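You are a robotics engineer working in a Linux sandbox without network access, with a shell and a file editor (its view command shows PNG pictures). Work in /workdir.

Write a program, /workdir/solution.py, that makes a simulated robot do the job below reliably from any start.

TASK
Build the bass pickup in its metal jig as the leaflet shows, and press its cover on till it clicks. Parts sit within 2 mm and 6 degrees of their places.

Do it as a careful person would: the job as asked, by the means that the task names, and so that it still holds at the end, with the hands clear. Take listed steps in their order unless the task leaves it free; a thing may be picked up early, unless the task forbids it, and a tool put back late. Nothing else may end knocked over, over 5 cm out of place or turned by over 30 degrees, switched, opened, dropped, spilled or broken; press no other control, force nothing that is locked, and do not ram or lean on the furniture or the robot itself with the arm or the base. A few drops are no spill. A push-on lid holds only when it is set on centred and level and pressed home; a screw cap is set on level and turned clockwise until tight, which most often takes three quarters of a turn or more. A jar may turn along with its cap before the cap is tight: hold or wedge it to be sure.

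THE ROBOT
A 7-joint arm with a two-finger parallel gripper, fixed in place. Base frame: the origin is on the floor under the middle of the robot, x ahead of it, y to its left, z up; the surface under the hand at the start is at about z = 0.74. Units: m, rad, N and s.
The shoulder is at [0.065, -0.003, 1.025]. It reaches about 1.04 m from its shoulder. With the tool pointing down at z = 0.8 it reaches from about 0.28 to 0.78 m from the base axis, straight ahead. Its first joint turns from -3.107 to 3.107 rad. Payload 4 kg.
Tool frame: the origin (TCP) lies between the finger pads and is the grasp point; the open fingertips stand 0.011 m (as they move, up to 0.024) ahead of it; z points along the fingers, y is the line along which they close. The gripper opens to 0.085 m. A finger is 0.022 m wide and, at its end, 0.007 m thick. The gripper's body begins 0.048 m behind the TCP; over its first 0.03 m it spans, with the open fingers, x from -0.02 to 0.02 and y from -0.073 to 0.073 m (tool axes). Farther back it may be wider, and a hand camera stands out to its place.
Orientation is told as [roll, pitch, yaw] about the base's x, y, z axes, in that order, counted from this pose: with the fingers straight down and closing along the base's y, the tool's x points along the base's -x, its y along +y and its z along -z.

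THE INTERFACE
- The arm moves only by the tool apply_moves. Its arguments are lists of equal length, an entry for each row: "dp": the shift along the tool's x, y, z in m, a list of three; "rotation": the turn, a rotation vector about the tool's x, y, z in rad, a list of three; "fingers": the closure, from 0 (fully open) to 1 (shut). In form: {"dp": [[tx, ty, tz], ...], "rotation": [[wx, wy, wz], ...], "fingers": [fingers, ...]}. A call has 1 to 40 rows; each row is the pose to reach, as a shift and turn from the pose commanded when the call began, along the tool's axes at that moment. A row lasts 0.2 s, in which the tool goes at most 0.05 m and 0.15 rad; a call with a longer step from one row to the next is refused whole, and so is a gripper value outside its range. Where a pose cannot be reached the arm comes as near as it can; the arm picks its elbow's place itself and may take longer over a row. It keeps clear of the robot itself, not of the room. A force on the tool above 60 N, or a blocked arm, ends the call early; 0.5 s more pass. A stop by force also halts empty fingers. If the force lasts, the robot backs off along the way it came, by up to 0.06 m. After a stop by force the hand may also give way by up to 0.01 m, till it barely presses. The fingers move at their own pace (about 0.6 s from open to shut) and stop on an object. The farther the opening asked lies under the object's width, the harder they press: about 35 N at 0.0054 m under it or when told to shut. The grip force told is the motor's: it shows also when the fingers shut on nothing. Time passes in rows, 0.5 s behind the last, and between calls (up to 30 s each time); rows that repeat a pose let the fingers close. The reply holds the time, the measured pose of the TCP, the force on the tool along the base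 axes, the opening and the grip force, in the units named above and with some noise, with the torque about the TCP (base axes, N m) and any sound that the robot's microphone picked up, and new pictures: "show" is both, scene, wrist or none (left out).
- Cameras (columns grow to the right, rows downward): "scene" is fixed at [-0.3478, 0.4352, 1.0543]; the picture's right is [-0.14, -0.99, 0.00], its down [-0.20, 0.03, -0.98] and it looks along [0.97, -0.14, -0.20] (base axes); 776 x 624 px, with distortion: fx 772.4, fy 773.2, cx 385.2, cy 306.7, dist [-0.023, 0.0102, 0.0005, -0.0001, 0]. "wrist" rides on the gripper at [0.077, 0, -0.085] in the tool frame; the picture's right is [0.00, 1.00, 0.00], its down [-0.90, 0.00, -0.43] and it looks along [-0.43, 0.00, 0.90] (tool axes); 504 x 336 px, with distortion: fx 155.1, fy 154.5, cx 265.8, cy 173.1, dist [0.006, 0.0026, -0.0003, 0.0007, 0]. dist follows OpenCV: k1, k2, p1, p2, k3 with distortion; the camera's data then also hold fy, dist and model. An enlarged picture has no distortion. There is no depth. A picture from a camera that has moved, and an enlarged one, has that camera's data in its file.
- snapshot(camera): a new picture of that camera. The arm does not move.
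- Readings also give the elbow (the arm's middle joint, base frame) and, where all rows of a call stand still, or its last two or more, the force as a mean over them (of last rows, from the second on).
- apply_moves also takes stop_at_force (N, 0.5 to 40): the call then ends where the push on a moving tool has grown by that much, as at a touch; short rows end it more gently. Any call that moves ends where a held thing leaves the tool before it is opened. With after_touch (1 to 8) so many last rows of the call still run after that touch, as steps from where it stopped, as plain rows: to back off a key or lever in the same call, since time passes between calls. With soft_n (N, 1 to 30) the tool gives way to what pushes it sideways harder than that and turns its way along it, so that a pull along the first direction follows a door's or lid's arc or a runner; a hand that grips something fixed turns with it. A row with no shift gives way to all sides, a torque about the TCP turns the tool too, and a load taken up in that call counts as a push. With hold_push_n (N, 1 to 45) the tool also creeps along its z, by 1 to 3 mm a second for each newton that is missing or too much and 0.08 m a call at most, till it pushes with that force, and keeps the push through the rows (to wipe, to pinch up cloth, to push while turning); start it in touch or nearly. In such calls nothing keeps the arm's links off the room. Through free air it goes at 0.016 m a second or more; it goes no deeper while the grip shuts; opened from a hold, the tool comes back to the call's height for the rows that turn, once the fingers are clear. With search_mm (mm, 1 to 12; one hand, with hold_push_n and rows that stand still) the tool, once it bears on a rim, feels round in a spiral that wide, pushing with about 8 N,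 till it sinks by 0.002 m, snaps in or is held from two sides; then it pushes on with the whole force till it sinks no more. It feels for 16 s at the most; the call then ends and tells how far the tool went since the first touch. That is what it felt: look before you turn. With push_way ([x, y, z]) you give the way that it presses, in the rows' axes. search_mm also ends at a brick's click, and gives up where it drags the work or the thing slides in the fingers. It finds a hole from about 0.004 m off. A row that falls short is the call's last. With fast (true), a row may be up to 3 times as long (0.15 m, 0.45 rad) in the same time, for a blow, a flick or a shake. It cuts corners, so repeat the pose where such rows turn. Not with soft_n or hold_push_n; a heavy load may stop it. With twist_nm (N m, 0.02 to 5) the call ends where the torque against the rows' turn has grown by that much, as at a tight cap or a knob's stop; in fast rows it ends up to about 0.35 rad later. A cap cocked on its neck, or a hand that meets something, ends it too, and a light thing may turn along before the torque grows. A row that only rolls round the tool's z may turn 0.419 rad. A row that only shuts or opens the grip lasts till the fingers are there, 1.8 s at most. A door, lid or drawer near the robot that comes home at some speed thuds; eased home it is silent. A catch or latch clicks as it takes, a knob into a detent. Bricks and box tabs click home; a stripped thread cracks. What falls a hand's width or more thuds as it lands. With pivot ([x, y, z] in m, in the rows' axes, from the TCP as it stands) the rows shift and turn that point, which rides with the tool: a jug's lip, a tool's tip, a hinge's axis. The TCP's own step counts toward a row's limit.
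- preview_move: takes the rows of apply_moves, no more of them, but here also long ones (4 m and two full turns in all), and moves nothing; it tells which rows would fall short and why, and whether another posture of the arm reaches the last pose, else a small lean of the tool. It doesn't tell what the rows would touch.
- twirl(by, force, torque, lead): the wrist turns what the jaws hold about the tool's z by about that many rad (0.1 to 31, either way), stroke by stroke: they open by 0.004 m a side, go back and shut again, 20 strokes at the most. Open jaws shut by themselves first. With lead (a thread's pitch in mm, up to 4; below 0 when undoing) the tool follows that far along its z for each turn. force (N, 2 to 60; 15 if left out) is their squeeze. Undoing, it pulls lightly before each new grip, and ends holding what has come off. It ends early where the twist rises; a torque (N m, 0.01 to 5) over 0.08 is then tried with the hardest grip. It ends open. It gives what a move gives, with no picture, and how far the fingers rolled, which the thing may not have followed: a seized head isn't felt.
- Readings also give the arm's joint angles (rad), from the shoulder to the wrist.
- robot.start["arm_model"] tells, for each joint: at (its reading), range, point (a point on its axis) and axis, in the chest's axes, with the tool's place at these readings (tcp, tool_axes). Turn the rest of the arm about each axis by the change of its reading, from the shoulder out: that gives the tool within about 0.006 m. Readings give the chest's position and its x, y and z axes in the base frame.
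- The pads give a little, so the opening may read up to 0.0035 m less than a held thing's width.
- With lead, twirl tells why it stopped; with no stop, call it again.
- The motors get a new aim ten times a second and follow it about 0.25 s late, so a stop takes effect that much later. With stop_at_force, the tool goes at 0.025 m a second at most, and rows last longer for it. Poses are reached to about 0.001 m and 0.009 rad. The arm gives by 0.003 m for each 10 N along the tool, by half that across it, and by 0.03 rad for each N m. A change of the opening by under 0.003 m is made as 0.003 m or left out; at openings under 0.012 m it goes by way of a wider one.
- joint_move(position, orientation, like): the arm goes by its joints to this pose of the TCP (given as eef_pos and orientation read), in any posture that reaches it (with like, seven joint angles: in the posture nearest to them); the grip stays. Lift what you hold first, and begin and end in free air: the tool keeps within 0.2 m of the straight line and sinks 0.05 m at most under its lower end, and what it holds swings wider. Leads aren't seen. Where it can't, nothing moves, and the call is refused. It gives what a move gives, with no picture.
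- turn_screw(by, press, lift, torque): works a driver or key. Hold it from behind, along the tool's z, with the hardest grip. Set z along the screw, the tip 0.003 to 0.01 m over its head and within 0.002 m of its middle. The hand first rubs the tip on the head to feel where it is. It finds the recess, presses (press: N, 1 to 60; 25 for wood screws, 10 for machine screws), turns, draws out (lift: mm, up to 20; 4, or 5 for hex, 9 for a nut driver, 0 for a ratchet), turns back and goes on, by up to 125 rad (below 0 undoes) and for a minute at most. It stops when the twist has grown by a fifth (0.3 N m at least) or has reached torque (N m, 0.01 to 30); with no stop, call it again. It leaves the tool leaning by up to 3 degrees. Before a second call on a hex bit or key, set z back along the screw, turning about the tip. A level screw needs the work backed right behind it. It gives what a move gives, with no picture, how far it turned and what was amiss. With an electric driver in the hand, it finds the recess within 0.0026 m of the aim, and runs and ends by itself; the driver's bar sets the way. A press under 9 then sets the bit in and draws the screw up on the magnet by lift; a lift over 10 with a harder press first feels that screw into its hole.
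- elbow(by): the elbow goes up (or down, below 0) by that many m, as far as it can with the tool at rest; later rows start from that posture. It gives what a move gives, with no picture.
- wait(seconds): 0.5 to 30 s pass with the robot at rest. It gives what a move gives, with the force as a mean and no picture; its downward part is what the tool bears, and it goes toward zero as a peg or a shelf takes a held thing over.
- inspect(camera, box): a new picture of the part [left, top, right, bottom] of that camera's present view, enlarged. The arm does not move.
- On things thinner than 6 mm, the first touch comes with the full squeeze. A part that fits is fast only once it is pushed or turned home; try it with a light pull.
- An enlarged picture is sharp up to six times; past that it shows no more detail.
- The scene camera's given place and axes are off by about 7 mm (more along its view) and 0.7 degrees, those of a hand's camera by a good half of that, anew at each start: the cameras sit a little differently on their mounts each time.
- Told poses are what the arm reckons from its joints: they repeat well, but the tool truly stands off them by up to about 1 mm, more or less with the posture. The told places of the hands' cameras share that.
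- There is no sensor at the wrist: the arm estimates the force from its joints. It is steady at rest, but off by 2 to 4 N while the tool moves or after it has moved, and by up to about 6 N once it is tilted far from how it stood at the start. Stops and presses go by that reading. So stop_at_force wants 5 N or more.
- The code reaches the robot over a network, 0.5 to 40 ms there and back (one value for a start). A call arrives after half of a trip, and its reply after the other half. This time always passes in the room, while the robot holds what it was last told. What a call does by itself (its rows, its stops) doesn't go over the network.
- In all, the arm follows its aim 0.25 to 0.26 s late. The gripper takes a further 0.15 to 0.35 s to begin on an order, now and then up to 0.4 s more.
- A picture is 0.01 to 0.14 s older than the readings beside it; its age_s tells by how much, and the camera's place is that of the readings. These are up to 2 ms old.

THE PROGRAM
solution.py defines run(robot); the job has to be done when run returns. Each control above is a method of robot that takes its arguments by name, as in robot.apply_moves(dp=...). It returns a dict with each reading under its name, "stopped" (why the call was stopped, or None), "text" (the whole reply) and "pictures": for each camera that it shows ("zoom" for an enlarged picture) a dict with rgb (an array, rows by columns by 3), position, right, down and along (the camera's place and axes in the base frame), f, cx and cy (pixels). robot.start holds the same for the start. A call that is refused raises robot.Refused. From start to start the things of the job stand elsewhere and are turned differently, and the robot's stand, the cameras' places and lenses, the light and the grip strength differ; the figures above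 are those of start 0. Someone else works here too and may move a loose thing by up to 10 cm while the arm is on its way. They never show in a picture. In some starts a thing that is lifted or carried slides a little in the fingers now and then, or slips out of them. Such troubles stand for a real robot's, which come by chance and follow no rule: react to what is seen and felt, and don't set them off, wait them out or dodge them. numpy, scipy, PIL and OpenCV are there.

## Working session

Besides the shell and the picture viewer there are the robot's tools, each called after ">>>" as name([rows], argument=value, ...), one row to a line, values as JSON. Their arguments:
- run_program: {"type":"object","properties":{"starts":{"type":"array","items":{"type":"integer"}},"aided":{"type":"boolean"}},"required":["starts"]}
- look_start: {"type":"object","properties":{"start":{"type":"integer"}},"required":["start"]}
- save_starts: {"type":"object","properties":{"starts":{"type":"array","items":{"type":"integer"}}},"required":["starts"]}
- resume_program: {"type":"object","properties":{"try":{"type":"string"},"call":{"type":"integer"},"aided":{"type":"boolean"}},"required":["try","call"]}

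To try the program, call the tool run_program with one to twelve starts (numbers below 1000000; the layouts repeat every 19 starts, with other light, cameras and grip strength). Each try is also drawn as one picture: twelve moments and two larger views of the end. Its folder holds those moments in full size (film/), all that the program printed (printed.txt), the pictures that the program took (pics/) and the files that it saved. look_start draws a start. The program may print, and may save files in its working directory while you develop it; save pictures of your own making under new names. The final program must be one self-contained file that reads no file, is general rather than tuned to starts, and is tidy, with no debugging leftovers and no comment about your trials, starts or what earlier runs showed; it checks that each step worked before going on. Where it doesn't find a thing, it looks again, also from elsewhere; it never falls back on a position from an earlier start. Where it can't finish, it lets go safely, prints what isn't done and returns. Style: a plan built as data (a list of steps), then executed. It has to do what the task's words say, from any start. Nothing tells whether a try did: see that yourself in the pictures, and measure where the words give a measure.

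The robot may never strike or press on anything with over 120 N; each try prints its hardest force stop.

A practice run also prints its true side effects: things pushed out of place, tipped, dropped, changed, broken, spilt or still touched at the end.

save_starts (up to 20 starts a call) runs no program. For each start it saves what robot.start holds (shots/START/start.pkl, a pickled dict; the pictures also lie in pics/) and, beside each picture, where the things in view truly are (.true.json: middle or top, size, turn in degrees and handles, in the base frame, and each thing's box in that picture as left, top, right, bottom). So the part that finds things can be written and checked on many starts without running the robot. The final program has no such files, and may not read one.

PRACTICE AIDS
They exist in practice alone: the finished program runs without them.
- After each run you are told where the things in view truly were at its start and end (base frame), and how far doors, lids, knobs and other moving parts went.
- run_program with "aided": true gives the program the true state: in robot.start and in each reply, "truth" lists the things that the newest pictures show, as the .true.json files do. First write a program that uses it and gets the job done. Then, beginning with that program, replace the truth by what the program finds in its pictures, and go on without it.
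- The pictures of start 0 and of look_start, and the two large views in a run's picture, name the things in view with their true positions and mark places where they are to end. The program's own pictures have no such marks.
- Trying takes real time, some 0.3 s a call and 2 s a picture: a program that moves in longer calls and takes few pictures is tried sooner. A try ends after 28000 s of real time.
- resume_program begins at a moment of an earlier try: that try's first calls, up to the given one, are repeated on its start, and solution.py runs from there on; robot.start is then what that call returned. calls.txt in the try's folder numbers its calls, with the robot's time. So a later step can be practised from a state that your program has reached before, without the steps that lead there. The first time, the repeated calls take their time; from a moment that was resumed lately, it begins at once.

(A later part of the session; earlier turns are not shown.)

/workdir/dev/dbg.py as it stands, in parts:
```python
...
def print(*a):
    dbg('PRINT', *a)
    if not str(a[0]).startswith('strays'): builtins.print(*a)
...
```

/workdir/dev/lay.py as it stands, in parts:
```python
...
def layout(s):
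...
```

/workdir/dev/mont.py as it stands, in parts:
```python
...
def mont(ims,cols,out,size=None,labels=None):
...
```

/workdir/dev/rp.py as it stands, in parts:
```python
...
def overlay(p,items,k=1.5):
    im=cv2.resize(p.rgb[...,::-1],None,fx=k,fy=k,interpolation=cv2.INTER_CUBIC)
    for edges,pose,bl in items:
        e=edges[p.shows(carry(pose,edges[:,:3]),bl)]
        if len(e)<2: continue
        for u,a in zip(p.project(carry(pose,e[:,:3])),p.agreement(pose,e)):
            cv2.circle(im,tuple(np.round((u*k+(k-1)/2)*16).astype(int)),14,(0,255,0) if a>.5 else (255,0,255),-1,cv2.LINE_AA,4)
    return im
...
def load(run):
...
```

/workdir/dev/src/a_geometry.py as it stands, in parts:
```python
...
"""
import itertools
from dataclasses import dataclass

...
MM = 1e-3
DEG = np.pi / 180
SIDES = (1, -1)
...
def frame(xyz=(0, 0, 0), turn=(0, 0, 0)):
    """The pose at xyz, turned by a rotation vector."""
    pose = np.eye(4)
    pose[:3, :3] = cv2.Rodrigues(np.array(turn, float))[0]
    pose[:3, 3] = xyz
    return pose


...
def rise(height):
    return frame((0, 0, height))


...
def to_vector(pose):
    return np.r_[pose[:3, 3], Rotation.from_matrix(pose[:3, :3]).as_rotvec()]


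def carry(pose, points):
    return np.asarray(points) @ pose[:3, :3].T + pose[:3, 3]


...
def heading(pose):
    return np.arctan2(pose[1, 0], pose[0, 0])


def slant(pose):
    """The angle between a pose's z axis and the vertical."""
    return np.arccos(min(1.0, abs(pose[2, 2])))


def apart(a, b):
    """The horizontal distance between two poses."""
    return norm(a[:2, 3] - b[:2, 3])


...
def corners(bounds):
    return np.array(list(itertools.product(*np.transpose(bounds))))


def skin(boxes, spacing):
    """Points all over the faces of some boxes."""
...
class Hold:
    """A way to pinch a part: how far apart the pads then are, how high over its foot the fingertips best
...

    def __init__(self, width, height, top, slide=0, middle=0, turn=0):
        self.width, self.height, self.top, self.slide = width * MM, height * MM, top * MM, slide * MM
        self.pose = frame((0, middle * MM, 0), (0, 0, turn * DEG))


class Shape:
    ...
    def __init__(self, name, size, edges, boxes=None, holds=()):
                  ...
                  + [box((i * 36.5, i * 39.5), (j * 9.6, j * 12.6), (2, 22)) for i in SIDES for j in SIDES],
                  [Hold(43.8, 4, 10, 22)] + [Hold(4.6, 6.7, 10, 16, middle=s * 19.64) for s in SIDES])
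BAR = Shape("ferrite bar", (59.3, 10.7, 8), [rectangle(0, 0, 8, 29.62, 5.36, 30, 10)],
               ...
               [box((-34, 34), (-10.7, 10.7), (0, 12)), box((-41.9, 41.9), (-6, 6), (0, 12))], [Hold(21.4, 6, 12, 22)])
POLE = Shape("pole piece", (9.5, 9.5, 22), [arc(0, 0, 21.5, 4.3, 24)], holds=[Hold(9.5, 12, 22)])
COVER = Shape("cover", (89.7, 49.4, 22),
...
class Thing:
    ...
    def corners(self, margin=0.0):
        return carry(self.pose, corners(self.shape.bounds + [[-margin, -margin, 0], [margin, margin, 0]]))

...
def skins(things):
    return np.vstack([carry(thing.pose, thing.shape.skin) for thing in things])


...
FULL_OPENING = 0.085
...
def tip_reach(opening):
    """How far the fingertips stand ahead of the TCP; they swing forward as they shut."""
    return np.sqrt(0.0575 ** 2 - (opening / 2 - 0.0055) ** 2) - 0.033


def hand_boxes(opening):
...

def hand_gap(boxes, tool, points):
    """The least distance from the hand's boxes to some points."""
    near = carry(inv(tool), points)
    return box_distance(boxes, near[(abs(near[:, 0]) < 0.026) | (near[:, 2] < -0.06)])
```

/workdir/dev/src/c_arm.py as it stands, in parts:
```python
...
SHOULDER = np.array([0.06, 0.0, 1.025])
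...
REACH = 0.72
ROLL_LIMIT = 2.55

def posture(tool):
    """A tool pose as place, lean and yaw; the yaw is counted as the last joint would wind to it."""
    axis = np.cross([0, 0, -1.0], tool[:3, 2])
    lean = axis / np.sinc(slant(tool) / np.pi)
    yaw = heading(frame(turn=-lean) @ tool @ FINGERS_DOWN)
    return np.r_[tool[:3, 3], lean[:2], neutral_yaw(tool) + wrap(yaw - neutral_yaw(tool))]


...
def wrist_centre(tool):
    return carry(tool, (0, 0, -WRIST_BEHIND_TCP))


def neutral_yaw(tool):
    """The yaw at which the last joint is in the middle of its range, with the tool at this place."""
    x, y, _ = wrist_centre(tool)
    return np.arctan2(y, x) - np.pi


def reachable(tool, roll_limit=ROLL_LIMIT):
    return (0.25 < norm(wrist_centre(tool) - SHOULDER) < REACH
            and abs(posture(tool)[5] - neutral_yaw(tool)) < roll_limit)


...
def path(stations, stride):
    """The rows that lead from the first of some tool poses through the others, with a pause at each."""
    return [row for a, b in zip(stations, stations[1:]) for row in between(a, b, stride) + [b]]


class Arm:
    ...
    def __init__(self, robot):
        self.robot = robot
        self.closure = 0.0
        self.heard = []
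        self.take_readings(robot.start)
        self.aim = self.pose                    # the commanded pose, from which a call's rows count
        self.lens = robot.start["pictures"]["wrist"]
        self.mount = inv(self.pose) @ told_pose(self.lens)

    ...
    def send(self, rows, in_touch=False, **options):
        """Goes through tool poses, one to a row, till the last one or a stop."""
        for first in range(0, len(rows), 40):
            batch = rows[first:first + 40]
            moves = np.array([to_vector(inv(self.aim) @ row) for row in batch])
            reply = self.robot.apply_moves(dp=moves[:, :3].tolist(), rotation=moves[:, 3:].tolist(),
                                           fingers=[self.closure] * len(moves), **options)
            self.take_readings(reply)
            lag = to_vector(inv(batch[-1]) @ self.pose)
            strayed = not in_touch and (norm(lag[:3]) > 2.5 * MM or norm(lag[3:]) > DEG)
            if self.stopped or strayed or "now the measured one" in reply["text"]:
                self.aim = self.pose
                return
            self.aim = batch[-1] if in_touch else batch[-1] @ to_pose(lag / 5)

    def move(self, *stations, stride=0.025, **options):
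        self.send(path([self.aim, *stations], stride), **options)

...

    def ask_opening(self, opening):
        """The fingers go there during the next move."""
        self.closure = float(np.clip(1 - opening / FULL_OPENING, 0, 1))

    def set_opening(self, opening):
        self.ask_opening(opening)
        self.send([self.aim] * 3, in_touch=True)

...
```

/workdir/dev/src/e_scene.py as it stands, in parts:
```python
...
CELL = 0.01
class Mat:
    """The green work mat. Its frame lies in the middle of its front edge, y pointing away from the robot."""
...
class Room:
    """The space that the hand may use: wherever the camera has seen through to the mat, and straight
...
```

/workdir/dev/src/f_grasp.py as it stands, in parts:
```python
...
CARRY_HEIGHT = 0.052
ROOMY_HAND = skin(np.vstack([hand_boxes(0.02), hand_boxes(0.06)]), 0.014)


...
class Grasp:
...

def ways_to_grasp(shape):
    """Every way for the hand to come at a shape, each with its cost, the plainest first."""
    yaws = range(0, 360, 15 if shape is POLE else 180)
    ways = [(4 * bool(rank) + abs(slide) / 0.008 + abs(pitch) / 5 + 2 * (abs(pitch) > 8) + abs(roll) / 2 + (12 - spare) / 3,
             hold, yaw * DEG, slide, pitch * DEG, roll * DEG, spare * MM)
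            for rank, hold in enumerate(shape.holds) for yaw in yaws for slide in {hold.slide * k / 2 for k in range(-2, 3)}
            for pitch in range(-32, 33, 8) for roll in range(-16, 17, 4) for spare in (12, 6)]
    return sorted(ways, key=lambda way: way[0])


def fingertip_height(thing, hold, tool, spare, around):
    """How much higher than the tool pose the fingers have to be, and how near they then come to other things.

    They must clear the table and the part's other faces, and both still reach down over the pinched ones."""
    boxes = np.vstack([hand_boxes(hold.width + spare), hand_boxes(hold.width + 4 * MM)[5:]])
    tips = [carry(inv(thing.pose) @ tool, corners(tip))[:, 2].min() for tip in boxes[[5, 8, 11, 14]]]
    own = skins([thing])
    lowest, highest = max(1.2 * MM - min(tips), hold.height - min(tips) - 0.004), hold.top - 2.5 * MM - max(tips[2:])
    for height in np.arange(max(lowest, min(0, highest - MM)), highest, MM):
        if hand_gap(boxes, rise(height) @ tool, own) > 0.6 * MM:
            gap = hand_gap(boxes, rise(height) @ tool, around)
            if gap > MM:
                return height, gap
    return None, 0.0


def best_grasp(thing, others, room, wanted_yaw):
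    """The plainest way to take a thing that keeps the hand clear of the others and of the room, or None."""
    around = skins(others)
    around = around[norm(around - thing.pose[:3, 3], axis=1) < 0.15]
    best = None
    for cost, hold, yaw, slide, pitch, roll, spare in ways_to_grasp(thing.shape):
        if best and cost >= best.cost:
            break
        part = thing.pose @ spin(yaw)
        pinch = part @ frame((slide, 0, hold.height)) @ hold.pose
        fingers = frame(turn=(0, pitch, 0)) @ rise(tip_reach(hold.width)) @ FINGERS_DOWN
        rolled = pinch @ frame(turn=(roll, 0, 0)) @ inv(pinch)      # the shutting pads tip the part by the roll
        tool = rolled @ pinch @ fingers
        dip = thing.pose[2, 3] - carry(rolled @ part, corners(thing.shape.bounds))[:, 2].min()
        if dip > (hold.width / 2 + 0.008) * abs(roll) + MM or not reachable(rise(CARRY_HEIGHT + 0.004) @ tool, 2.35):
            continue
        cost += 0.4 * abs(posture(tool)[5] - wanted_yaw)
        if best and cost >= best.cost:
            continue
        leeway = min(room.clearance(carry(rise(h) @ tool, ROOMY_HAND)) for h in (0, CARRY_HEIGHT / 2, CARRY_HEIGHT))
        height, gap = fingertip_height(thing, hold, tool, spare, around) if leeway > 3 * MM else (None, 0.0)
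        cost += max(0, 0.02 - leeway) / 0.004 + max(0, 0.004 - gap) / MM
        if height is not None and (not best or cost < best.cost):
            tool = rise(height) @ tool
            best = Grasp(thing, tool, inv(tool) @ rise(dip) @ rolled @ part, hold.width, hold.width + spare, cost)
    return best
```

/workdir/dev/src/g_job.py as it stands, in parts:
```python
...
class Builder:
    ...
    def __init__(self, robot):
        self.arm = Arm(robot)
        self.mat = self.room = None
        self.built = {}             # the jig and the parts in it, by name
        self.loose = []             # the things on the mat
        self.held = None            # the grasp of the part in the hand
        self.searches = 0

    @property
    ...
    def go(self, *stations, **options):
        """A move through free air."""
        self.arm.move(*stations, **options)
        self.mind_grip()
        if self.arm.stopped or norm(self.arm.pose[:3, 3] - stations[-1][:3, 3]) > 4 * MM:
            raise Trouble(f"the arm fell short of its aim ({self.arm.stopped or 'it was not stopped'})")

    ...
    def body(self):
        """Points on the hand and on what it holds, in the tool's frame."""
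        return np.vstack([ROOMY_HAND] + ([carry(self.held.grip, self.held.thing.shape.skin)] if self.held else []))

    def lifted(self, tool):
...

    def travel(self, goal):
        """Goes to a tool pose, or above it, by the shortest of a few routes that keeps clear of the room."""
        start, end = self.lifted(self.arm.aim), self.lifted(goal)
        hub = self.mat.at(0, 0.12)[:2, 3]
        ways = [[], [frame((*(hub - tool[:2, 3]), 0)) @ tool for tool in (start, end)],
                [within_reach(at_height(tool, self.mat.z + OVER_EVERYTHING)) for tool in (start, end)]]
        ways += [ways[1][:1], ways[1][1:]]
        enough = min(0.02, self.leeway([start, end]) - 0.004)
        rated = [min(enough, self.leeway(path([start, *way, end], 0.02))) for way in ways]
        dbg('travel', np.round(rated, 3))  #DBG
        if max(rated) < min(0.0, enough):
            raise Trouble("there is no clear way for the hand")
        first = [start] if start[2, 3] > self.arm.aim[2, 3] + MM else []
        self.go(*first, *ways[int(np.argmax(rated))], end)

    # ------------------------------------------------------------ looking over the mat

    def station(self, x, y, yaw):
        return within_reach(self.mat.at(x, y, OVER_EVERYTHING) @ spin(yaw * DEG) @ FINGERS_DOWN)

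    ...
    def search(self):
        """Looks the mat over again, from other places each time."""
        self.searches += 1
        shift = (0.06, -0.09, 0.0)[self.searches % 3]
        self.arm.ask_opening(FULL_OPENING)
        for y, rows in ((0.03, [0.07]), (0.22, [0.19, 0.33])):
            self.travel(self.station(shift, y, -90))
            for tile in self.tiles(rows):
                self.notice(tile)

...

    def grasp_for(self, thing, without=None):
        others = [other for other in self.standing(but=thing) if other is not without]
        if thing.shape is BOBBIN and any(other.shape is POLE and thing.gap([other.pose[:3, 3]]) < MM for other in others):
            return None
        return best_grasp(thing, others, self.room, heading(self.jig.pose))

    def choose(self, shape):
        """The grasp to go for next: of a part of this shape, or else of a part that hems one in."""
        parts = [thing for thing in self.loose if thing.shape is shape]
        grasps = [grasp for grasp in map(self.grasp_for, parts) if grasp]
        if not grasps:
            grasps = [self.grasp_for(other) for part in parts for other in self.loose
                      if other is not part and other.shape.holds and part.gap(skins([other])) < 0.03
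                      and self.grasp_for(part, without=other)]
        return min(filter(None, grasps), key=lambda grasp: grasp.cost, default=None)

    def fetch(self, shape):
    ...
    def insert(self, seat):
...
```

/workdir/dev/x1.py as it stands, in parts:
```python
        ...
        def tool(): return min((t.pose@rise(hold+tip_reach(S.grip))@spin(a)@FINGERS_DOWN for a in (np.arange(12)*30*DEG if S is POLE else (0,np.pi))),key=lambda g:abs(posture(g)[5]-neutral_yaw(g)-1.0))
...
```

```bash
        dbg('pick', sv(grasp.grip), 'cost', round(grasp.cost, 1), 'open', round(grasp.opening / MM), 'slant', round(slant(grasp.tool) / DEG))  #DBG
        self.arm.ask_opening(grasp.opening)
        self.travel(grasp.tool)
        self.go(rise(0.026) @ grasp.tool, stride=0.012)
        if self.lower_to(grasp.tool) > 2 * MM:
            raise Trouble(f"the fingers met something over the {grasp.thing.shape.name}")
        grasp.grip = frame(to_vector(inv(self.arm.pose) @ grasp.tool)[:3] * [1, 0, 1]) @ grasp.grip
        self.arm.set_opening(0)
        dbg('shut', round(self.arm.opening / MM, 1), self.arm.force, sv(inv(grasp.tool) @ self.arm.pose))  #DBG
        if abs(self.arm.opening - grasp.width) > 3.5 * MM:
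            self.arm.set_opening(grasp.opening)
            raise Trouble(f"the fingers did not close on the {grasp.thing.shape.name}")
        self.held = grasp
        self.loose = [thing for thing in self.loose if thing is not grasp.thing]
        self.lift()

    def measure_grip(self, picture):
        """Finds how the part now sits in the fingers."""
        pose, quality = fit_held(picture, self.in_hand())
        dbg('held', sv(inv(self.in_hand().pose) @ pose), round(quality, 2))  #DBG
        if quality < 0.3:
            raise Trouble(f"the {self.held.thing.shape.name} cannot be made out in the fingers")
        self.held.grip = inv(picture.tool) @ pose

    def free_spot(self):
        """The nearest pose on the mat where the held part can be put down and taken again from straight above."""
        around, shape = skins(self.standing()), self.held.thing.shape
        spots = [self.mat.at(x, y) @ spin(yaw * DEG) for x in np.arange(-0.26, 0.27, 0.02)
                 for y in np.arange(0.05, 0.3, 0.02) for yaw in (0, -180, -90)]
        for spot in sorted(spots, key=lambda spot: apart(spot, self.arm.pose)):
            tools = [spot @ inv(self.held.grip), spot @ rise(0.03) @ FINGERS_DOWN]
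            if Thing(shape, spot).gap(around) > 0.028 and self.leeway(tools + [self.lifted(tool) for tool in tools]) > 0.02:
                return spot
        raise Trouble("there is no free spot on the mat")

    def put_aside(self):
        spot = self.free_spot()
        self.travel(spot @ inv(self.held.grip))
        try:
            self.measure_grip(self.arm.look(self.in_hand().corners(0.01)))
        except Trouble as trouble:
            print(f"Putting it down by feel: {trouble}.")
        self.go(rise(0.03) @ spot @ inv(self.held.grip), stride=0.012)
        short = self.lower_to(rise(-0.5 * MM) @ spot @ inv(self.held.grip))
        dbg('aside', sv(spot), round(short / MM, 1), self.arm.force)  #DBG
        self.loose.append(Thing(self.held.thing.shape, spot))
        self.release(8 * MM)
        self.lift()

    def release(self, spare):
        width, self.held = self.held.width, None
        self.arm.set_opening(width + spare)

    # ------------------------------------------------------------ setting parts in

    def register(self, picture, seat, part):
        """Finds the guiding part in a picture, and gives the seat's pose on it."""
        guide = self.built[seat.guide]
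        blockers = [part] + [thing for thing in self.built.values() if thing is not guide]
        pose, quality = fit([picture], guide.shape.edges, guide.pose, slack(0.7, 0.7, 0.1, 0, 0, 0.4), COARSE[2:], blockers)
        dbg('guide', sv(inv(guide.pose) @ pose), round(quality, 2))  #DBG
        return seat.on(pose if quality > 0.3 else guide.pose)

    def release_height(self, seat):
        """How near its seat the fingers can bring the held part; None if that is not well within its guide."""
        tool = seat.on(self.built[seat.guide].pose) @ inv(self.held.grip)
        boxes = np.vstack([hand_boxes(self.held.width), hand_boxes(self.held.width + RELEASE)])
        around = skins(self.built.values())
        if slant(tool) < 12 * DEG and self.leeway([tool, self.lifted(tool)]) > 0:
            for height in np.arange(0, (seat.lead_in - 1.9) * MM, 0.5 * MM):
                if hand_gap(boxes, rise(height) @ tool, around) > 0.35 * MM:
                    return height
        return None

    def line_up(self, seat):
        """Brings the held part to just above its guide, as the pictures show both. Gives the seat's pose."""
        goal = seat.on(self.built[seat.guide].pose)
        self.travel(goal @ inv(self.held.grip))
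        for look in range(4):
            mouth = Thing(seat.shape, rise(seat.lead_in * MM - seat.shape.size[2] / 2) @ goal)
            picture = self.arm.look(np.vstack([self.in_hand().corners(0.004), mouth.corners(0.012)]))
            self.measure_grip(picture)
            goal = self.register(picture, seat, self.in_hand())
            dbg('off', sv(inv(goal) @ self.in_hand().pose))  #DBG
            if look and apart(goal, self.in_hand().pose) < (0.2 + 0.15 * look) * MM:
                break
            self.go(rise((seat.lead_in + 2.5) * MM) @ goal @ inv(self.held.grip), stride=0.008)
        return goal

    def insert(self, seat):
        goal = self.line_up(seat)
        height, tool = self.release_height(seat), goal @ inv(self.held.grip)
        if height is None:
            raise Trouble(f"{seat.name} has shifted too far in the fingers")
        for level in sorted({max(height, (seat.lead_in - 3.5) * MM), height}, reverse=True):
            short = self.lower_to(rise(level) @ tool)
            dbg('lower', round(level / MM, 1), 'short', round(short / MM, 1), sv(inv(goal) @ self.in_hand().pose)[:2], self.arm.force, self.arm.stopped)  #DBG
            if short > 1.3 * MM:
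                self.arm.feel_for_hole()
                self.mind_grip()
                dbg('felt', sv(inv(goal) @ self.in_hand().pose), self.arm.force, self.arm.stopped)  #DBG
                break
        if self.arm.pose[2, 3] - tool[2, 3] > height + 1.3 * MM:
            raise Trouble(f"{seat.name} does not go in")
        self.release(RELEASE)
        self.go(rise(seat.shape.size[2] + 0.004) @ self.arm.aim, stride=0.008)
        return goal

    def fingertips_on(self, thing):
        """The tool pose at which the shut fingertips just touch the middle of a part."""
        return thing.pose @ rise(thing.shape.size[2] + tip_reach(0)) @ FINGERS_DOWN

    def pat(self, thing):
        """Presses lightly on a part. Gives how much higher than expected its top is."""
        tool = self.fingertips_on(thing)
        self.arm.set_opening(0)
        self.lower_to(rise(2 * MM) @ tool)
        self.arm.move(rise(-4 * MM) @ tool, stride=0.002, in_touch=True)
        excess = self.arm.pose[2, 3] - tool[2, 3]
        dbg('pat', round(excess / MM, 2), self.arm.force)  #DBG
        self.go(rise(excess + 0.012) @ tool, stride=0.006)
        return excess

    def check_seated(self, seat, goal):
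        """Gives the part as it sits, if the picture and a touch agree that it is in its seat."""
        part = Thing(seat.shape, goal)
        picture = self.arm.look(part.corners(0.012))
        goal = self.register(picture, seat, part)
        if seat.shape is POLE:
            pose, quality = pole_fit(picture, goal, slack(0.3, 0.3, 1, 0, 0, 0), [self.built[seat.guide]])
            pose = frame(pose[:3, 3] - goal[:3, 3]) @ goal
        else:
            pose, quality = fit([picture], seat.shape.edges, goal, slack(1, 1, 2, 3, 2, 2), COARSE[1:])
        off = to_vector(inv(goal) @ pose)
        dbg('seated', sv(inv(goal) @ pose), round(quality, 2))  #DBG
        high = abs(off[2]) if seat.shape in (BASEPLATE, COVER) else abs(self.pat(part))
        if high < 1.3 * MM and (seat.shape is POLE or (quality > 0.3 and norm(off[:2]) < 1.8 * MM and norm(off[3:]) < 3 * DEG)):
            return Thing(seat.shape, part.pose @ frame((*off[:2], 0), (0, 0, off[5])))
        if quality > 0.3:
            self.take_back(Thing(seat.shape, pose))
        raise Trouble(f"{seat.name} is not in its seat")

    def take_back(self, part):
        grasp = self.grasp_for(part)
        if grasp:
            self.pick(grasp)

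    def set_in(self, seat):
        if not self.held:
            self.fetch(seat.shape)
        if self.release_height(seat) is None:
            self.put_aside()
            self.fetch(seat.shape)
        self.built[seat.name] = self.check_seated(seat, self.insert(seat))

    def press_home(self, seat):
        """Presses on the middle of the cover, harder and harder, till it clicks."""
        if seat.name not in self.built:
            self.set_in(seat)
        tool = self.fingertips_on(self.built[seat.name])
        self.arm.set_opening(0)
        self.lower_to(rise(3 * MM) @ tool)
        self.arm.heard.clear()
        idle, give = self.arm.force, np.zeros(3)
        for depth in np.arange(0, 0.04, 2 * MM):
            push = self.arm.force - idle
            if self.arm.heard or self.arm.stopped or push[2] > 38:
                break
            give[:2] += 0.3 * MM * push[:2] * (norm(push[:2]) > 1.5)    # so that the cover is not dragged sideways
            self.arm.move(frame(give - [0, 0, depth]) @ tool, stride=MM, in_touch=True)
            dbg('press', round(depth / MM), sv(inv(tool) @ self.arm.pose)[:3], self.arm.force - idle, self.arm.heard)  #DBG
        self.arm.move(rise(MM) @ self.arm.pose, stride=0.004, in_touch=True)
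        self.go(rise(0.02) @ tool, stride=0.008)
        if not any("snap" in sound or "click" in sound for sound in self.arm.heard):
            self.take_back(self.built.pop(seat.name))
            raise Trouble("the cover has not clicked")

    def withdraw(self):
        self.arm.ask_opening(FULL_OPENING)
        self.travel(self.station(0, 0.1, -90))

    def recover(self):
        """Gets the hand back into free air after a trouble."""
        if self.room:
            if not self.held and self.arm.opening < 4 * MM:
                self.arm.ask_opening(0.012)
            self.lift()

    def let_go(self):
        """Leaves the work with an empty hand."""
        if self.held:
            self.put_aside()
        if self.room:
            self.withdraw()


RELEASE = 4 * MM


def twin(thing, others):
    """The one of the others that is the same thing, seen another time."""
    return next((o for o in others if o.shape is thing.shape and apart(o.pose, thing.pose) < 0.8 * thing.shape.size[1]), None)


# ---------------------------------------------------------------- the plan

@dataclass
class Step:
    says: str
    action: object
    arguments: tuple = ()
    tries: int = 5


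def make_plan():
    """The leaflet's steps. Each bobbin's poles go in from right to left, so that none hides the next hole."""
    seats = [Seat("the baseplate", BASEPLATE, "the jig", (0, 0, JIG_TOP), 4.5),
             Seat("the ferrite bar", BAR, "the baseplate", (0, 0, 2), 4),
             Seat("the rear bobbin", BOBBIN, "the baseplate", (0, ROW, 10), 12),
             Seat("the front bobbin", BOBBIN, "the baseplate", (0, -ROW, 10), 12)]
    seats += [Seat(f"pole {number} of {bobbin.name}", POLE, bobbin.name, (x, 0, -8), 20)
              for bobbin in seats[2:] for number, x in enumerate(reversed(COLUMNS), 1)]
    cover = Seat("the cover", COVER, "the jig", (0, 0, JIG_TOP + 4), 20)
    return ([Step("find the jig and the parts", Builder.survey, tries=3)]
            + [Step(f"set in {seat.name}", Builder.set_in, (seat,)) for seat in seats + [cover]]
            + [Step("press the cover till it clicks", Builder.press_home, (cover,)),
               Step("take the hand away", Builder.withdraw)])


def carry_out(step, builder, troubles):
    for attempt in range(step.tries):
        try:
            if attempt:
                builder.recover()
            step.action(builder, *step.arguments)
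            return True
        except troubles as trouble:
            print(f"Trying to {step.says}: {trouble}.")
    return False


def run(robot):
    builder, plan, troubles = Builder(robot), make_plan(), (Trouble, robot.Refused)
    for index, step in enumerate(plan):
        dbg('=====', step.says)  #DBG
        if not carry_out(step, builder, troubles):
            carry_out(Step("let go safely", Builder.let_go, tries=2), builder, troubles)
            print("Not done: " + "; ".join(left.says for left in plan[index:]) + ".")
            return
    print("The pickup is built and its cover has clicked.")
E
python3 - <<'E'
s=open('/workdir/dev/src/e_scene.py').read()
s=s.replace('''def confirm(picture''','''def fit_held(picture, part):
    """Fits a part that is in the fingers, where it can have slid along the pads or turned between them."""
    edges = POLE_CLOSE_UP if part.shape is POLE else part.shape.edges
    pose, quality = fit([picture], edges, part.pose, slack(1, 1, 0.3, 0.5, 0.7, 0.5), COARSE[2:])
    if quality < 0.55:
        pinch = picture.tool @ rise(0.018)
        slides = [pinch @ frame((x * MM, 0, z * MM), (0, pitch * DEG, 0)) @ inv(pinch) @ part.pose
                  for x in range(-8, 9) for z in np.arange(-4.5, 9.1, 1.5) for pitch in range(-15, 16, 5)]
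        guess = best_guess(picture, edges, slides, 0.6 * MM)
        slid = fit([picture], edges, guess, slack(1, 1, 1.5, 1, 4, 1), COARSE[2:])
        dbg('  slid', sv(inv(part.pose) @ pose), round(quality, 2), '->', sv(inv(part.pose) @ slid[0]), round(slid[1], 2))  #DBG
        if slid[1] > quality + 0.08:
            return slid
    return pose, quality


def confirm(picture''')
open('/workdir/dev/src/e_scene.py','w').write(s)
E
cat > dev/dbg.py <<'E'


# ---- development harness
import pickle, traceback, builtins, time as _time
np.set_printoptions(precision=2, suppress=True, linewidth=200)
_LOG = dict(log=[], states=[], truth=[]); _OUT = []; _CALLS = [0]
def sv(T):
    v = to_vector(T); return np.r_[v[:3] / MM, v[3:] / DEG]
def dbg(*a, keep=None):
    _OUT.append(f'[{_CALLS[0]}/p{len(_LOG["log"])}] ' + ' '.join(str(x) for x in a))
    if keep is not None:
        _LOG.update(mount=keep.arm.mount, jig=keep.jig.pose, loose=[(t.shape.name, t.pose) for t in keep.loose])
def print(*a):
    dbg('PRINT', *a)
    if not str(a[0]).startswith('strays'): builtins.print(*a)
_look = Arm.look
def _logged_look(self, points=None):
    p = _look(self, points); _CALLS[0] += 1
    _LOG['log'].append(dict(tag='over' if points is None else 'zoom', tool=p.tool, opening=p.opening, f=p.f, cx=p.centre[0] + .5, cy=p.centre[1] + .5, call=_CALLS[0]))
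    _LOG.setdefault('m0', self.mount); _LOG['mount'] = self.mount
    return p
Arm.look = _logged_look
_take = Arm.take_readings
def _logged_take(self, reply):
    _take(self, reply); _CALLS[0] += hasattr(self, 'aim')
    if reply.get('stopped') or 'heard' in reply or 'short' in reply['text']: dbg('   !', reply.get('stopped'), reply.get('heard'), reply['text'][:300].split('time:')[0].replace('\n', ' | '))
    if 'truth' in reply: _LOG['truth'].append((_CALLS[0], reply['truth']))
Arm.take_readings = _logged_take
_run = run
def run(robot):
    t0 = _time.time()
    try: _run(robot)
    except Exception: dbg(traceback.format_exc()); builtins.print(traceback.format_exc()[-400:])
    finally:
        dbg('real time', round(_time.time() - t0), 'cpu', round(_time.process_time()))
        open('dbg.txt', 'w').write('\n'.join(_OUT) + '\n'); pickle.dump(_LOG, open('log.pkl', 'wb'))
E
cat > dev/build.sh <<'E'
#!/bin/bash
cd /workdir
if [ "$1" = final ]; then cat dev/src/[a-z]_*.py | grep -v '#DBG' | python3 -c "
import sys,re; sys.stdout.write(re.sub(r'\n{4,}', '\n\n\n', sys.stdin.read()))" > solution.py
else cat dev/src/[a-z]_*.py dev/dbg.py $1 > solution.py; fi
python3 -c "import solution"
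E
chmod +x dev/build.sh; dev/build.sh; tail -3 dev/src/a_geometry.py; head -3 dev/src/b_picture.py; cat runs/013_start8/calls.txt | head -8
```

```text
    """The least distance from the hand's boxes to some points."""
    near = carry(inv(tool), points)
    return box_distance(boxes, near[(abs(near[:, 0]) < 0.026) | (near[:, 2] < -0.06)])

# ---------------------------------------------------------------- pictures

1 1.1 s apply_moves
2 1.1 s inspect
3 5.9 s apply_moves
4 5.9 s inspect
5 7.2 s apply_moves
6 7.2 s inspect
7 9.2 s apply_moves
8 9.2 s inspect
```

```bash
cd /workdir && cat > dev/p1.py <<'E'
from lay import *
class Open:
    def clearance(self,p): return 1
for s in map(int,sys.argv[1:]):
    L=layout(s)
    if not L: continue
    T,jig,U,_=L; room=Open(); t0=time.time()
    if s in (8,11):
        D,P,_T=load(f'013_start{s}'); over=[p for p in P if p.tag=='over']; mat=Mat(over,.74); room=Room(mat,over,T+[jig])
    out=[]
    for t in T:
        if not t.shape.holds: continue
        g=best_grasp(t,[o for o in T+[jig] if o is not t],room,-45*DEG)
        if not g: out.append(f'{t.shape.name[:4]}:NONE'); continue
        tip=(g.tool@rise(tip_reach(g.width)))[2,3]-.74
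        if g.cost>2.5: out.append(f'{t.shape.name[:4]}:c{g.cost:.0f} sl{slant(g.tool)/DEG:.0f} p{slant(g.grip)/DEG:.0f} w{g.width/MM:.0f}+{(g.opening-g.width)/MM:.0f} tip{tip/MM:.1f} x{(inv(t.pose)@g.tool@rise(tip_reach(g.width)))[0,3]/MM:.0f}')
    builtins.print(s,f'{time.time()-t0:.1f}s',' | '.join(out))
E
python3 dev/p1.py $(seq 0 18)
```

```text
0 0.6s 
1 0.4s cove:c7 sl11 p8 w49+12 tip11.5 x-12
2 0.5s base:c6 sl4 p0 w5+12 tip6.3 x-0 | pole:c6 sl11 p8 w10+12 tip12.0 x-0
3 0.3s cove:c3 sl0 p0 w49+12 tip10.0 x-12
4 0.3s 
5 0.4s bobb:c9 sl14 p8 w21+12 tip7.6 x11
6 0.3s 
7 1.9s pole:c3 sl0 p0 w10+12 tip18.0 x-0
8 7.1s ferr:c6 sl0 p0 w11+12 tip3.0 x18 | bobb:c9 sl4 p0 w21+12 tip6.0 x22 | pole:NONE | pole:c7 sl8 p8 w10+12 tip12.0 x-0 | bobb:c8 sl24 p24 w21+12 tip6.3 x-0
9 1.1s pole:c3 sl4 p0 w10+12 tip18.0 x0
10 6.1s base:NONE | ferr:c9 sl18 p16 w11+12 tip6.5 x-0
11 6.1s base:c12 sl16 p16 w44+12 tip6.8 x-22 | bobb:c3 sl4 p0 w21+12 tip6.0 x0 | pole:c4 sl0 p0 w10+12 tip12.0 x0 | pole:c4 sl8 p8 w10+12 tip19.0 x-0 | cove:c9 sl32 p32 w49+12 tip11.2 x0
12 0.4s 
13 0.3s 
14 0.3s 
16 0.5s pole:c6 sl16 p16 w10+12 tip12.0 x-0 | pole:c6 sl16 p16 w10+12 tip12.0 x-0
18 0.4s base:c8 sl8 p0 w5+12 tip6.0 x-0
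```

```bash
cd /workdir && cat > dev/p2.py <<'E'
from lay import *
s=8
T,jig,U,other=layout(s); D,P,_T=load(f'013_start{s}'); over=[p for p in P if p.tag=='over']; mat=Mat(over,.74); room=Room(mat,over,T+[jig])
builtins.print([(t['name'],(carry(inv(U),t['centre'])).round(3),t['size'],t['yaw']) for t in other][:3])
ims=[overlay(p,[(t.shape.edges,t.pose,()) for t in T if t.shape is POLE],1) for p in over[2:]]
for k in (0,3,7,11,15,19,24):
    d=room.distance[:,:,k].T[::-1]; im=np.dstack([d>0,d>.02,d>.0]).astype(np.uint8)*200; im=cv2.resize(im,None,fx=4,fy=4,interpolation=cv2.INTER_NEAREST)
    for t in T:
        c=carry(inv(room.corner),t.pose[:3,3])/CELL; cv2.circle(im,(int(c[0]*4+2),int(im.shape[0]-c[1]*4-2)),3,(0,0,255),-1)
    cv2.putText(im,str(k),(5,20),0,.7,(0,255,255)); ims.append(im)
mont(ims,4,'v/a.png',(440,300))
E
python3 dev/p2.py
```

```text
[('hand brush', array([-0.56, -0.08,  0.15]), [0.284, 0.036, 0.078], -43.0), ('maple blank', array([-0.74,  0.09,  0.12]), [0.3, 0.07, 0.024], -45.0), ('hand brush', array([-0.56, -0.08,  0.15]), [0.284, 0.036, 0.078], -43.0)]
```

View /workdir/v/a.png

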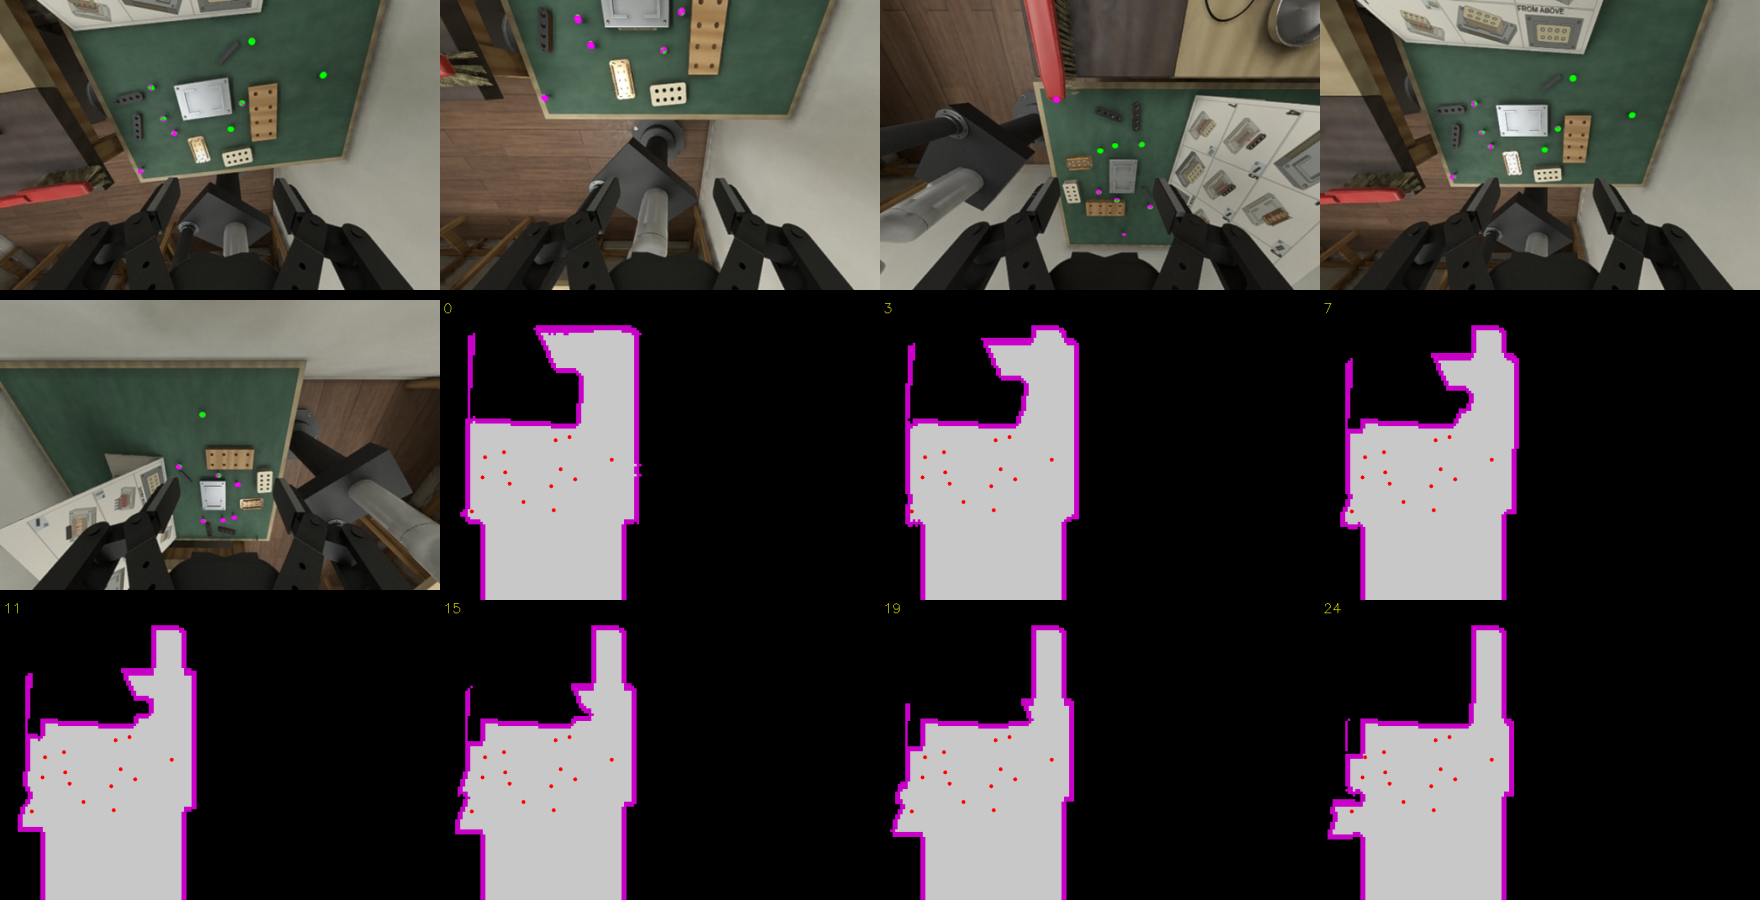

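```bash
cd /workdir && python3 - <<'E'
import pickle
d=pickle.load(open('shots/0/start.pkl','rb'))
print(d.keys()); m=d['arm_model']
print(m if not isinstance(m,dict) else {k:v for k,v in m.items()})
E
```

```text
dict_keys(['stopped', 'text', 'time', 'eef_pos', 'orientation', 'wrist_force', 'torque', 'width', 'gripper_force', 'joint angles', 'elbow', 'chest position', 'chest axes', 'pictures', 'arm_model'])
{'at': [1.0746, 0.34156, -0.00367, 1.64585, 0.0007, 1.15436, 2.0642], 'range': [[-3.05433, 3.05433], [-2.19911, 2.19911], [-3.05433, 3.05433], [0.03491, 2.53073], [-3.05433, 3.05433], [-2.04204, 2.04204], [-3.05433, 3.05433]], 'point': [[0.06, 0.0, -0.1284], [0.0647, -0.0026, 0.0], [0.1039, 0.0564, 0.1982], [0.1318, 0.1214, 0.3965], [0.2163, 0.2924, 0.3121], [0.2619, 0.3778, 0.2692], [0.2616, 0.3779, 0.1018]], 'axis': [[0.0, 0.0, 1.0], [-0.8794, 0.476, 0.0], [-0.1595, -0.2946, -0.9422], [-0.8811, 0.473, 0.0012], [-0.432, -0.8059, 0.4048], [-0.8812, 0.4727, 0.0006], [0.0007, 0.0, 1.0]], 'slides': [False, False, False, False, False, False, False], 'tcp': [0.2615, 0.3779, -0.0403], 'tool_axes': [[-1.0, -0.001, 0.0007], [-0.001, 1.0, 0.0], [-0.0007, 0.0, -1.0]]}
```

```bash
cd /workdir && python3 - <<'E'
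def sub(f,*pairs):
    s=open(f).read()
    for a,b in zip(pairs[::2],pairs[1::2]):
        assert s.count(a)==1,(f,a,s.count(a)); s=s.replace(a,b)
    open(f,'w').write(s)
open('dev/ed.py','w').write('''def sub(f,*pairs):
    f='/workdir/dev/src/'+f; s=open(f).read()
    for a,b in zip(pairs[::2],pairs[1::2]):
        assert s.count(a)==1,(f,a,s.count(a)); s=s.replace(a,b)
    open(f,'w').write(s)
def cut(f,a,b,new):
    f='/workdir/dev/src/'+f; s=open(f).read(); assert s.count(a)==1,(f,a,s.count(a)); i=s.index(a); j=s.index(b,i+1) if b else len(s)
    open(f,'w').write(s[:i]+new+s[j:])
''')
import sys; sys.path.insert(0,'dev')
from ed import *
sub('c_arm.py','ROLL_LIMIT = 2.55','ROLL_LIMIT = 2.9','x, y, _ = wrist_centre(tool)\n','x, y, _ = wrist_centre(tool) - SHOULDER\n',
'''    def ask_opening(self, opening):
        """The fingers go there during the next move."""
        self.closure = float(np.clip(1 - opening / FULL_OPENING, 0, 1))

    def set_opening(self, opening):
        self.ask_opening(opening)
''','''    def set_opening(self, opening):
        self.asked = min(opening, FULL_OPENING)
''','self.closure = 0.0','self.asked = FULL_OPENING               # the opening that the fingers go to in every move',
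'fingers=[self.closure] * len(moves)','fingers=[1 - float(self.asked) / FULL_OPENING] * len(moves)')
sub('a_geometry.py','holds=[Hold(9.5, 12, 22)]','holds=[Hold(9.5, 12, 22, 6)]','import itertools\n','import functools\nimport itertools\n',
'''def hand_gap(''','''@functools.cache
def hand_skin(opening_cm):
    return skin(hand_boxes(opening_cm / 100), 0.014)


def hand_points(opening):
    return hand_skin(round(opening * 100 + 0.3))


def hand_gap(''')
sub('f_grasp.py','ROOMY_HAND = skin(np.vstack([hand_boxes(0.02), hand_boxes(0.06)]), 0.014)\n','',
'''def best_grasp(thing, others, room, wanted_yaw):
    """The plainest way to take a thing that keeps the hand clear of the others and of the room, or None."""''',
'''def best_grasp(thing, others, room, wanted_yaw, failed):
    """The plainest way to take a thing that keeps the hand clear of the others and of the room, or None.

    Tool poses like those that have failed are shunned."""''',
'''        dip = thing.pose[2, 3] - carry(rolled @ part, corners(thing.shape.bounds))[:, 2].min()
        if dip > (hold.width / 2 + 0.008) * abs(roll) + MM or not reachable(rise(CARRY_HEIGHT + 0.004) @ tool, 2.35):
            continue
        cost += 0.4 * abs(posture(tool)[5] - wanted_yaw)
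''','''        if not reachable(rise(CARRY_HEIGHT + 0.004) @ tool, ROLL_LIMIT - 0.15):
            continue
        cost += 0.4 * abs(posture(tool)[5] - wanted_yaw) + 4 * (not reachable(tool, ROLL_LIMIT - 0.4))
        cost += 6 * sum(apart(tool, other) < 0.015 and norm(to_vector(inv(other) @ tool)[3:]) < 0.3 for other in failed)
''','''        leeway = min(room.clearance(carry(rise(h) @ tool, ROOMY_HAND)) for h in (0, CARRY_HEIGHT / 2, CARRY_HEIGHT))
        height, gap = fingertip_height(thing, hold, tool, spare, around) if leeway > 3 * MM else (None, 0.0)
        cost += max(0, 0.02 - leeway) / 0.004 + max(0, 0.004 - gap) / MM
        if height is not None and (not best or cost < best.cost):
            tool = rise(height) @ tool
            best = Grasp(thing, tool, inv(tool) @ rise(dip) @ rolled @ part, hold.width, hold.width + spare, cost)
''','''        hand = carry(tool, hand_points(hold.width + spare))
        leeway = min(room.clearance(hand + [0, 0, h]) for h in (0, CARRY_HEIGHT / 2, CARRY_HEIGHT))
        found = leeway > 3 * MM and fingertip_height(thing, hold, tool, spare, around)
        if found:
            height, gap = found
            cost += max(0, 0.02 - leeway) / 0.004 + max(0, 0.004 - gap) / MM + max(0, height) / 0.0015
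            if not best or cost < best.cost:
                tool, tipped = rise(height) @ tool, rise(hold.width / 2 * abs(roll)) @ rolled @ part
                best = Grasp(thing, tool, inv(tool) @ tipped, hold.width, hold.width + spare, cost)
''','    return None, 0.0\n','    return None\n',
'abs(slide) / 0.008 +','abs(slide) / (hold.slide + MM) * 2.5 +')
sub('g_job.py','''        return np.vstack([ROOMY_HAND] + ([carry(self.held.grip, self.held.thing.shape.skin)] if self.held else []))
''','''        if not self.held:
            return hand_points(self.arm.asked)
        return np.vstack([hand_points(self.held.width), carry(self.held.grip, self.held.thing.shape.skin)])
''','''    def travel(self, goal):
        """Goes to a tool pose, or above it, by the shortest of a few routes that keeps clear of the room."""
''','''    def travel(self, goal, opening=0.0):
        """Goes to a tool pose, or above it, by the shortest of a few routes that keeps clear of the room.

        Given an opening, the fingers narrow to it as they leave, or widen to it once they are there."""
        self.arm.asked = min(self.arm.asked, opening or FULL_OPENING)
''','''        self.go(*first, *ways[int(np.argmax(rated))], end)
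''','''        self.go(*first, *ways[int(np.argmax(rated))], end)
        if opening > self.arm.asked:
            self.arm.set_opening(opening)
''','''        self.arm.ask_opening(FULL_OPENING)
        for y, rows''','''        for y, rows''','self.travel(self.station(shift, y, -90))','self.travel(self.station(shift, y, -90), FULL_OPENING)',
'''            self.arm.ask_opening(grasp.opening)
            self.travel(grasp.tool)
            thing =''','''            self.failed.append(grasp.tool)
            self.travel(grasp.tool, grasp.opening)
            self.failed.pop()
            thing =''',
'''        self.arm.ask_opening(grasp.opening)
        self.travel(grasp.tool)
        self.go(''','''        self.failed.append(grasp.tool)
        self.travel(grasp.tool, grasp.opening)
        self.go(''','''        self.held = grasp
''','''        self.failed.pop()
        self.held = grasp
''','''        self.arm.ask_opening(FULL_OPENING)
        self.travel(self.station(0, 0.1, -90))''','''        self.travel(self.station(0, 0.1, -90), FULL_OPENING)''',
'''            if not self.held and self.arm.opening < 4 * MM:
                self.arm.ask_opening(0.012)
''','','heading(self.jig.pose))','heading(self.jig.pose), self.failed)',
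'''        self.searches = 0
''','''        self.failed = []            # tool poses at which a pick was begun and not finished
        self.searches = 0
''')
E
dev/build.sh; sed -i 's/room,-45\*DEG)/room,-45*DEG,[])/' dev/p1.py; python3 dev/p1.py $(seq 0 18)
```

```text
0 0.6s 
1 0.4s cove:c8 sl11 p8 w49+12 tip11.5 x-12
2 0.5s base:c6 sl4 p0 w5+12 tip6.3 x-0 | pole:c5 sl9 p8 w10+12 tip12.0 x-3
3 0.4s 
4 0.4s 
5 0.6s bobb:c10 sl14 p8 w21+12 tip7.6 x11
6 0.3s 
7 3.5s pole:c3 sl0 p0 w10+12 tip12.0 x-2
8 21.7s ferr:c5 sl0 p0 w11+12 tip3.0 x18 | bobb:c8 sl4 p0 w21+12 tip6.0 x11 | pole:c24 sl33 p32 w10+12 tip20.0 x1 | pole:c7 sl8 p8 w10+12 tip12.0 x-0 | bobb:c8 sl8 p8 w21+12 tip6.0 x22
9 5.2s pole:c4 sl0 p0 w10+12 tip13.0 x-0
10 5.5s base:NONE | ferr:c10 sl16 p16 w59+12 tip3.3 x-0
11 13.7s base:c13 sl16 p16 w44+12 tip5.0 x-22 | bobb:c3 sl4 p0 w21+12 tip6.0 x0 | pole:c3 sl0 p0 w10+12 tip12.0 x0 | pole:c5 sl8 p8 w10+12 tip12.0 x6 | cove:c9 sl24 p24 w49+12 tip10.0 x-12
12 0.6s 
13 0.5s 
14 0.5s 
16 0.8s pole:c6 sl16 p16 w10+12 tip12.0 x-0 | pole:c6 sl16 p16 w10+12 tip12.0 x-0
18 0.5s base:c8 sl8 p0 w5+12 tip6.0 x-0
```

```bash
cd /workdir && python3 - <<'E'
import sys; sys.path.insert(0,'dev')
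from ed import *
sub('a_geometry.py','''    def __init__(self, width, height, top, slide=0, middle=0, turn=0):
        self.width, self.height, self.top, self.slide = width * MM, height * MM, top * MM, slide * MM
        self.pose = frame((0, middle * MM, 0), (0, 0, turn * DEG))''','''    def __init__(self, width, height, top, slide=0, middle=(0, 0), turn=0):
        self.width, self.height, self.top, self.slide = width * MM, height * MM, top * MM, slide * MM
        self.pose = frame(np.r_[middle, 0] * MM, (0, 0, turn * DEG))''',
'[Hold(43.8, 4, 10, 22)] + [Hold(4.6, 6.7, 10, 16, middle=s * 19.64) for s in SIDES])','[Hold(43.8, 4, 10, 22)] + [Hold(25.2, 11.5, 22, middle=(s * 36, 0)) for s in SIDES])')
sub('f_grasp.py','fingertip_height(thing, hold, tool, spare, around)\n        if found','fingertip_height(Thing(thing.shape, part), hold, tool, spare, around)\n        if found',
'def best_grasp(thing, others, room, wanted_yaw, failed):','def best_grasp(thing, others, room, wanted_yaw, failed, ceiling=np.inf):',
'''        if best and cost >= best.cost:
            break''','''        if cost >= ceiling:
            break''','''        if best and cost >= best.cost:
            continue''','''        if cost >= ceiling:
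            continue''','''            if not best or cost < best.cost:
''','''            if cost < ceiling:
''','''                best = Grasp(thing, tool, inv(tool) @ tipped, hold.width, hold.width + spare, cost)
''','''                best, ceiling = Grasp(thing, tool, inv(tool) @ tipped, hold.width, hold.width + spare, cost), cost
''','def ways_to_grasp(shape):','@functools.cache\ndef ways_to_grasp(shape):',
'for slide in {hold.slide * k / 2 for k in range(-2, 3)}','for slide in {hold.slide * k / 2 for k in range(-2, 3, 1 + (shape is POLE))}')
sub('g_job.py','def grasp_for(self, thing, without=None):','def grasp_for(self, thing, without=None, ceiling=np.inf):','self.failed)','self.failed, ceiling)',
'''        grasps = [grasp for grasp in map(self.grasp_for, parts) if grasp]
        if not grasps:
            grasps = [self.grasp_for(other) for part in parts for other in self.loose
                      if other is not part and other.shape.holds and part.gap(skins([other])) < 0.03
                      and self.grasp_for(part, without=other)]
        return min(filter(None, grasps), key=lambda grasp: grasp.cost, default=None)
''','''        for ceiling in (3, 8, np.inf):
            grasps = list(filter(None, (self.grasp_for(part, ceiling=ceiling) for part in parts)))
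            if grasps:
                return min(grasps, key=lambda grasp: grasp.cost)
        in_the_way = (other for part in parts for other in self.loose if other is not part and other.shape.holds
                      and part.gap(skins([other])) < 0.03 and self.grasp_for(part, without=other))
        return next(filter(None, map(self.grasp_for, in_the_way)), None)
''')
E
dev/build.sh; python3 dev/p1.py 1 2 5 7 8 9 10 11 16 18
```

```text
1 0.3s cove:c8 sl11 p8 w49+12 tip11.5 x-12
2 0.4s base:c9 sl8 p0 w25+12 tip13.5 x36 | pole:c5 sl16 p16 w10+12 tip12.0 x0
5 0.3s bobb:c10 sl14 p8 w21+12 tip7.6 x11
7 0.7s 
8 13.3s ferr:c5 sl0 p0 w11+12 tip3.0 x18 | bobb:c8 sl4 p0 w21+12 tip6.0 x11 | pole:c22 sl33 p32 w10+12 tip16.0 x2 | pole:c7 sl8 p8 w10+12 tip12.0 x-0 | bobb:c8 sl8 p8 w21+12 tip6.0 x22
9 6.6s pole:c4 sl0 p0 w10+12 tip13.0 x-0
10 0.5s base:c9 sl8 p0 w25+12 tip13.5 x-36 | ferr:c10 sl16 p16 w59+12 tip3.3 x-0
11 2.8s base:c9 sl8 p8 w25+12 tip11.5 x-36 | bobb:c3 sl4 p0 w21+12 tip6.0 x0 | cove:c9 sl24 p24 w49+12 tip10.0 x-12
16 0.5s pole:c6 sl16 p16 w10+12 tip12.0 x-0 | pole:c6 sl16 p16 w10+12 tip12.0 x-0
18 0.6s base:c12 sl12 p0 w25+12 tip14.8 x-36
```

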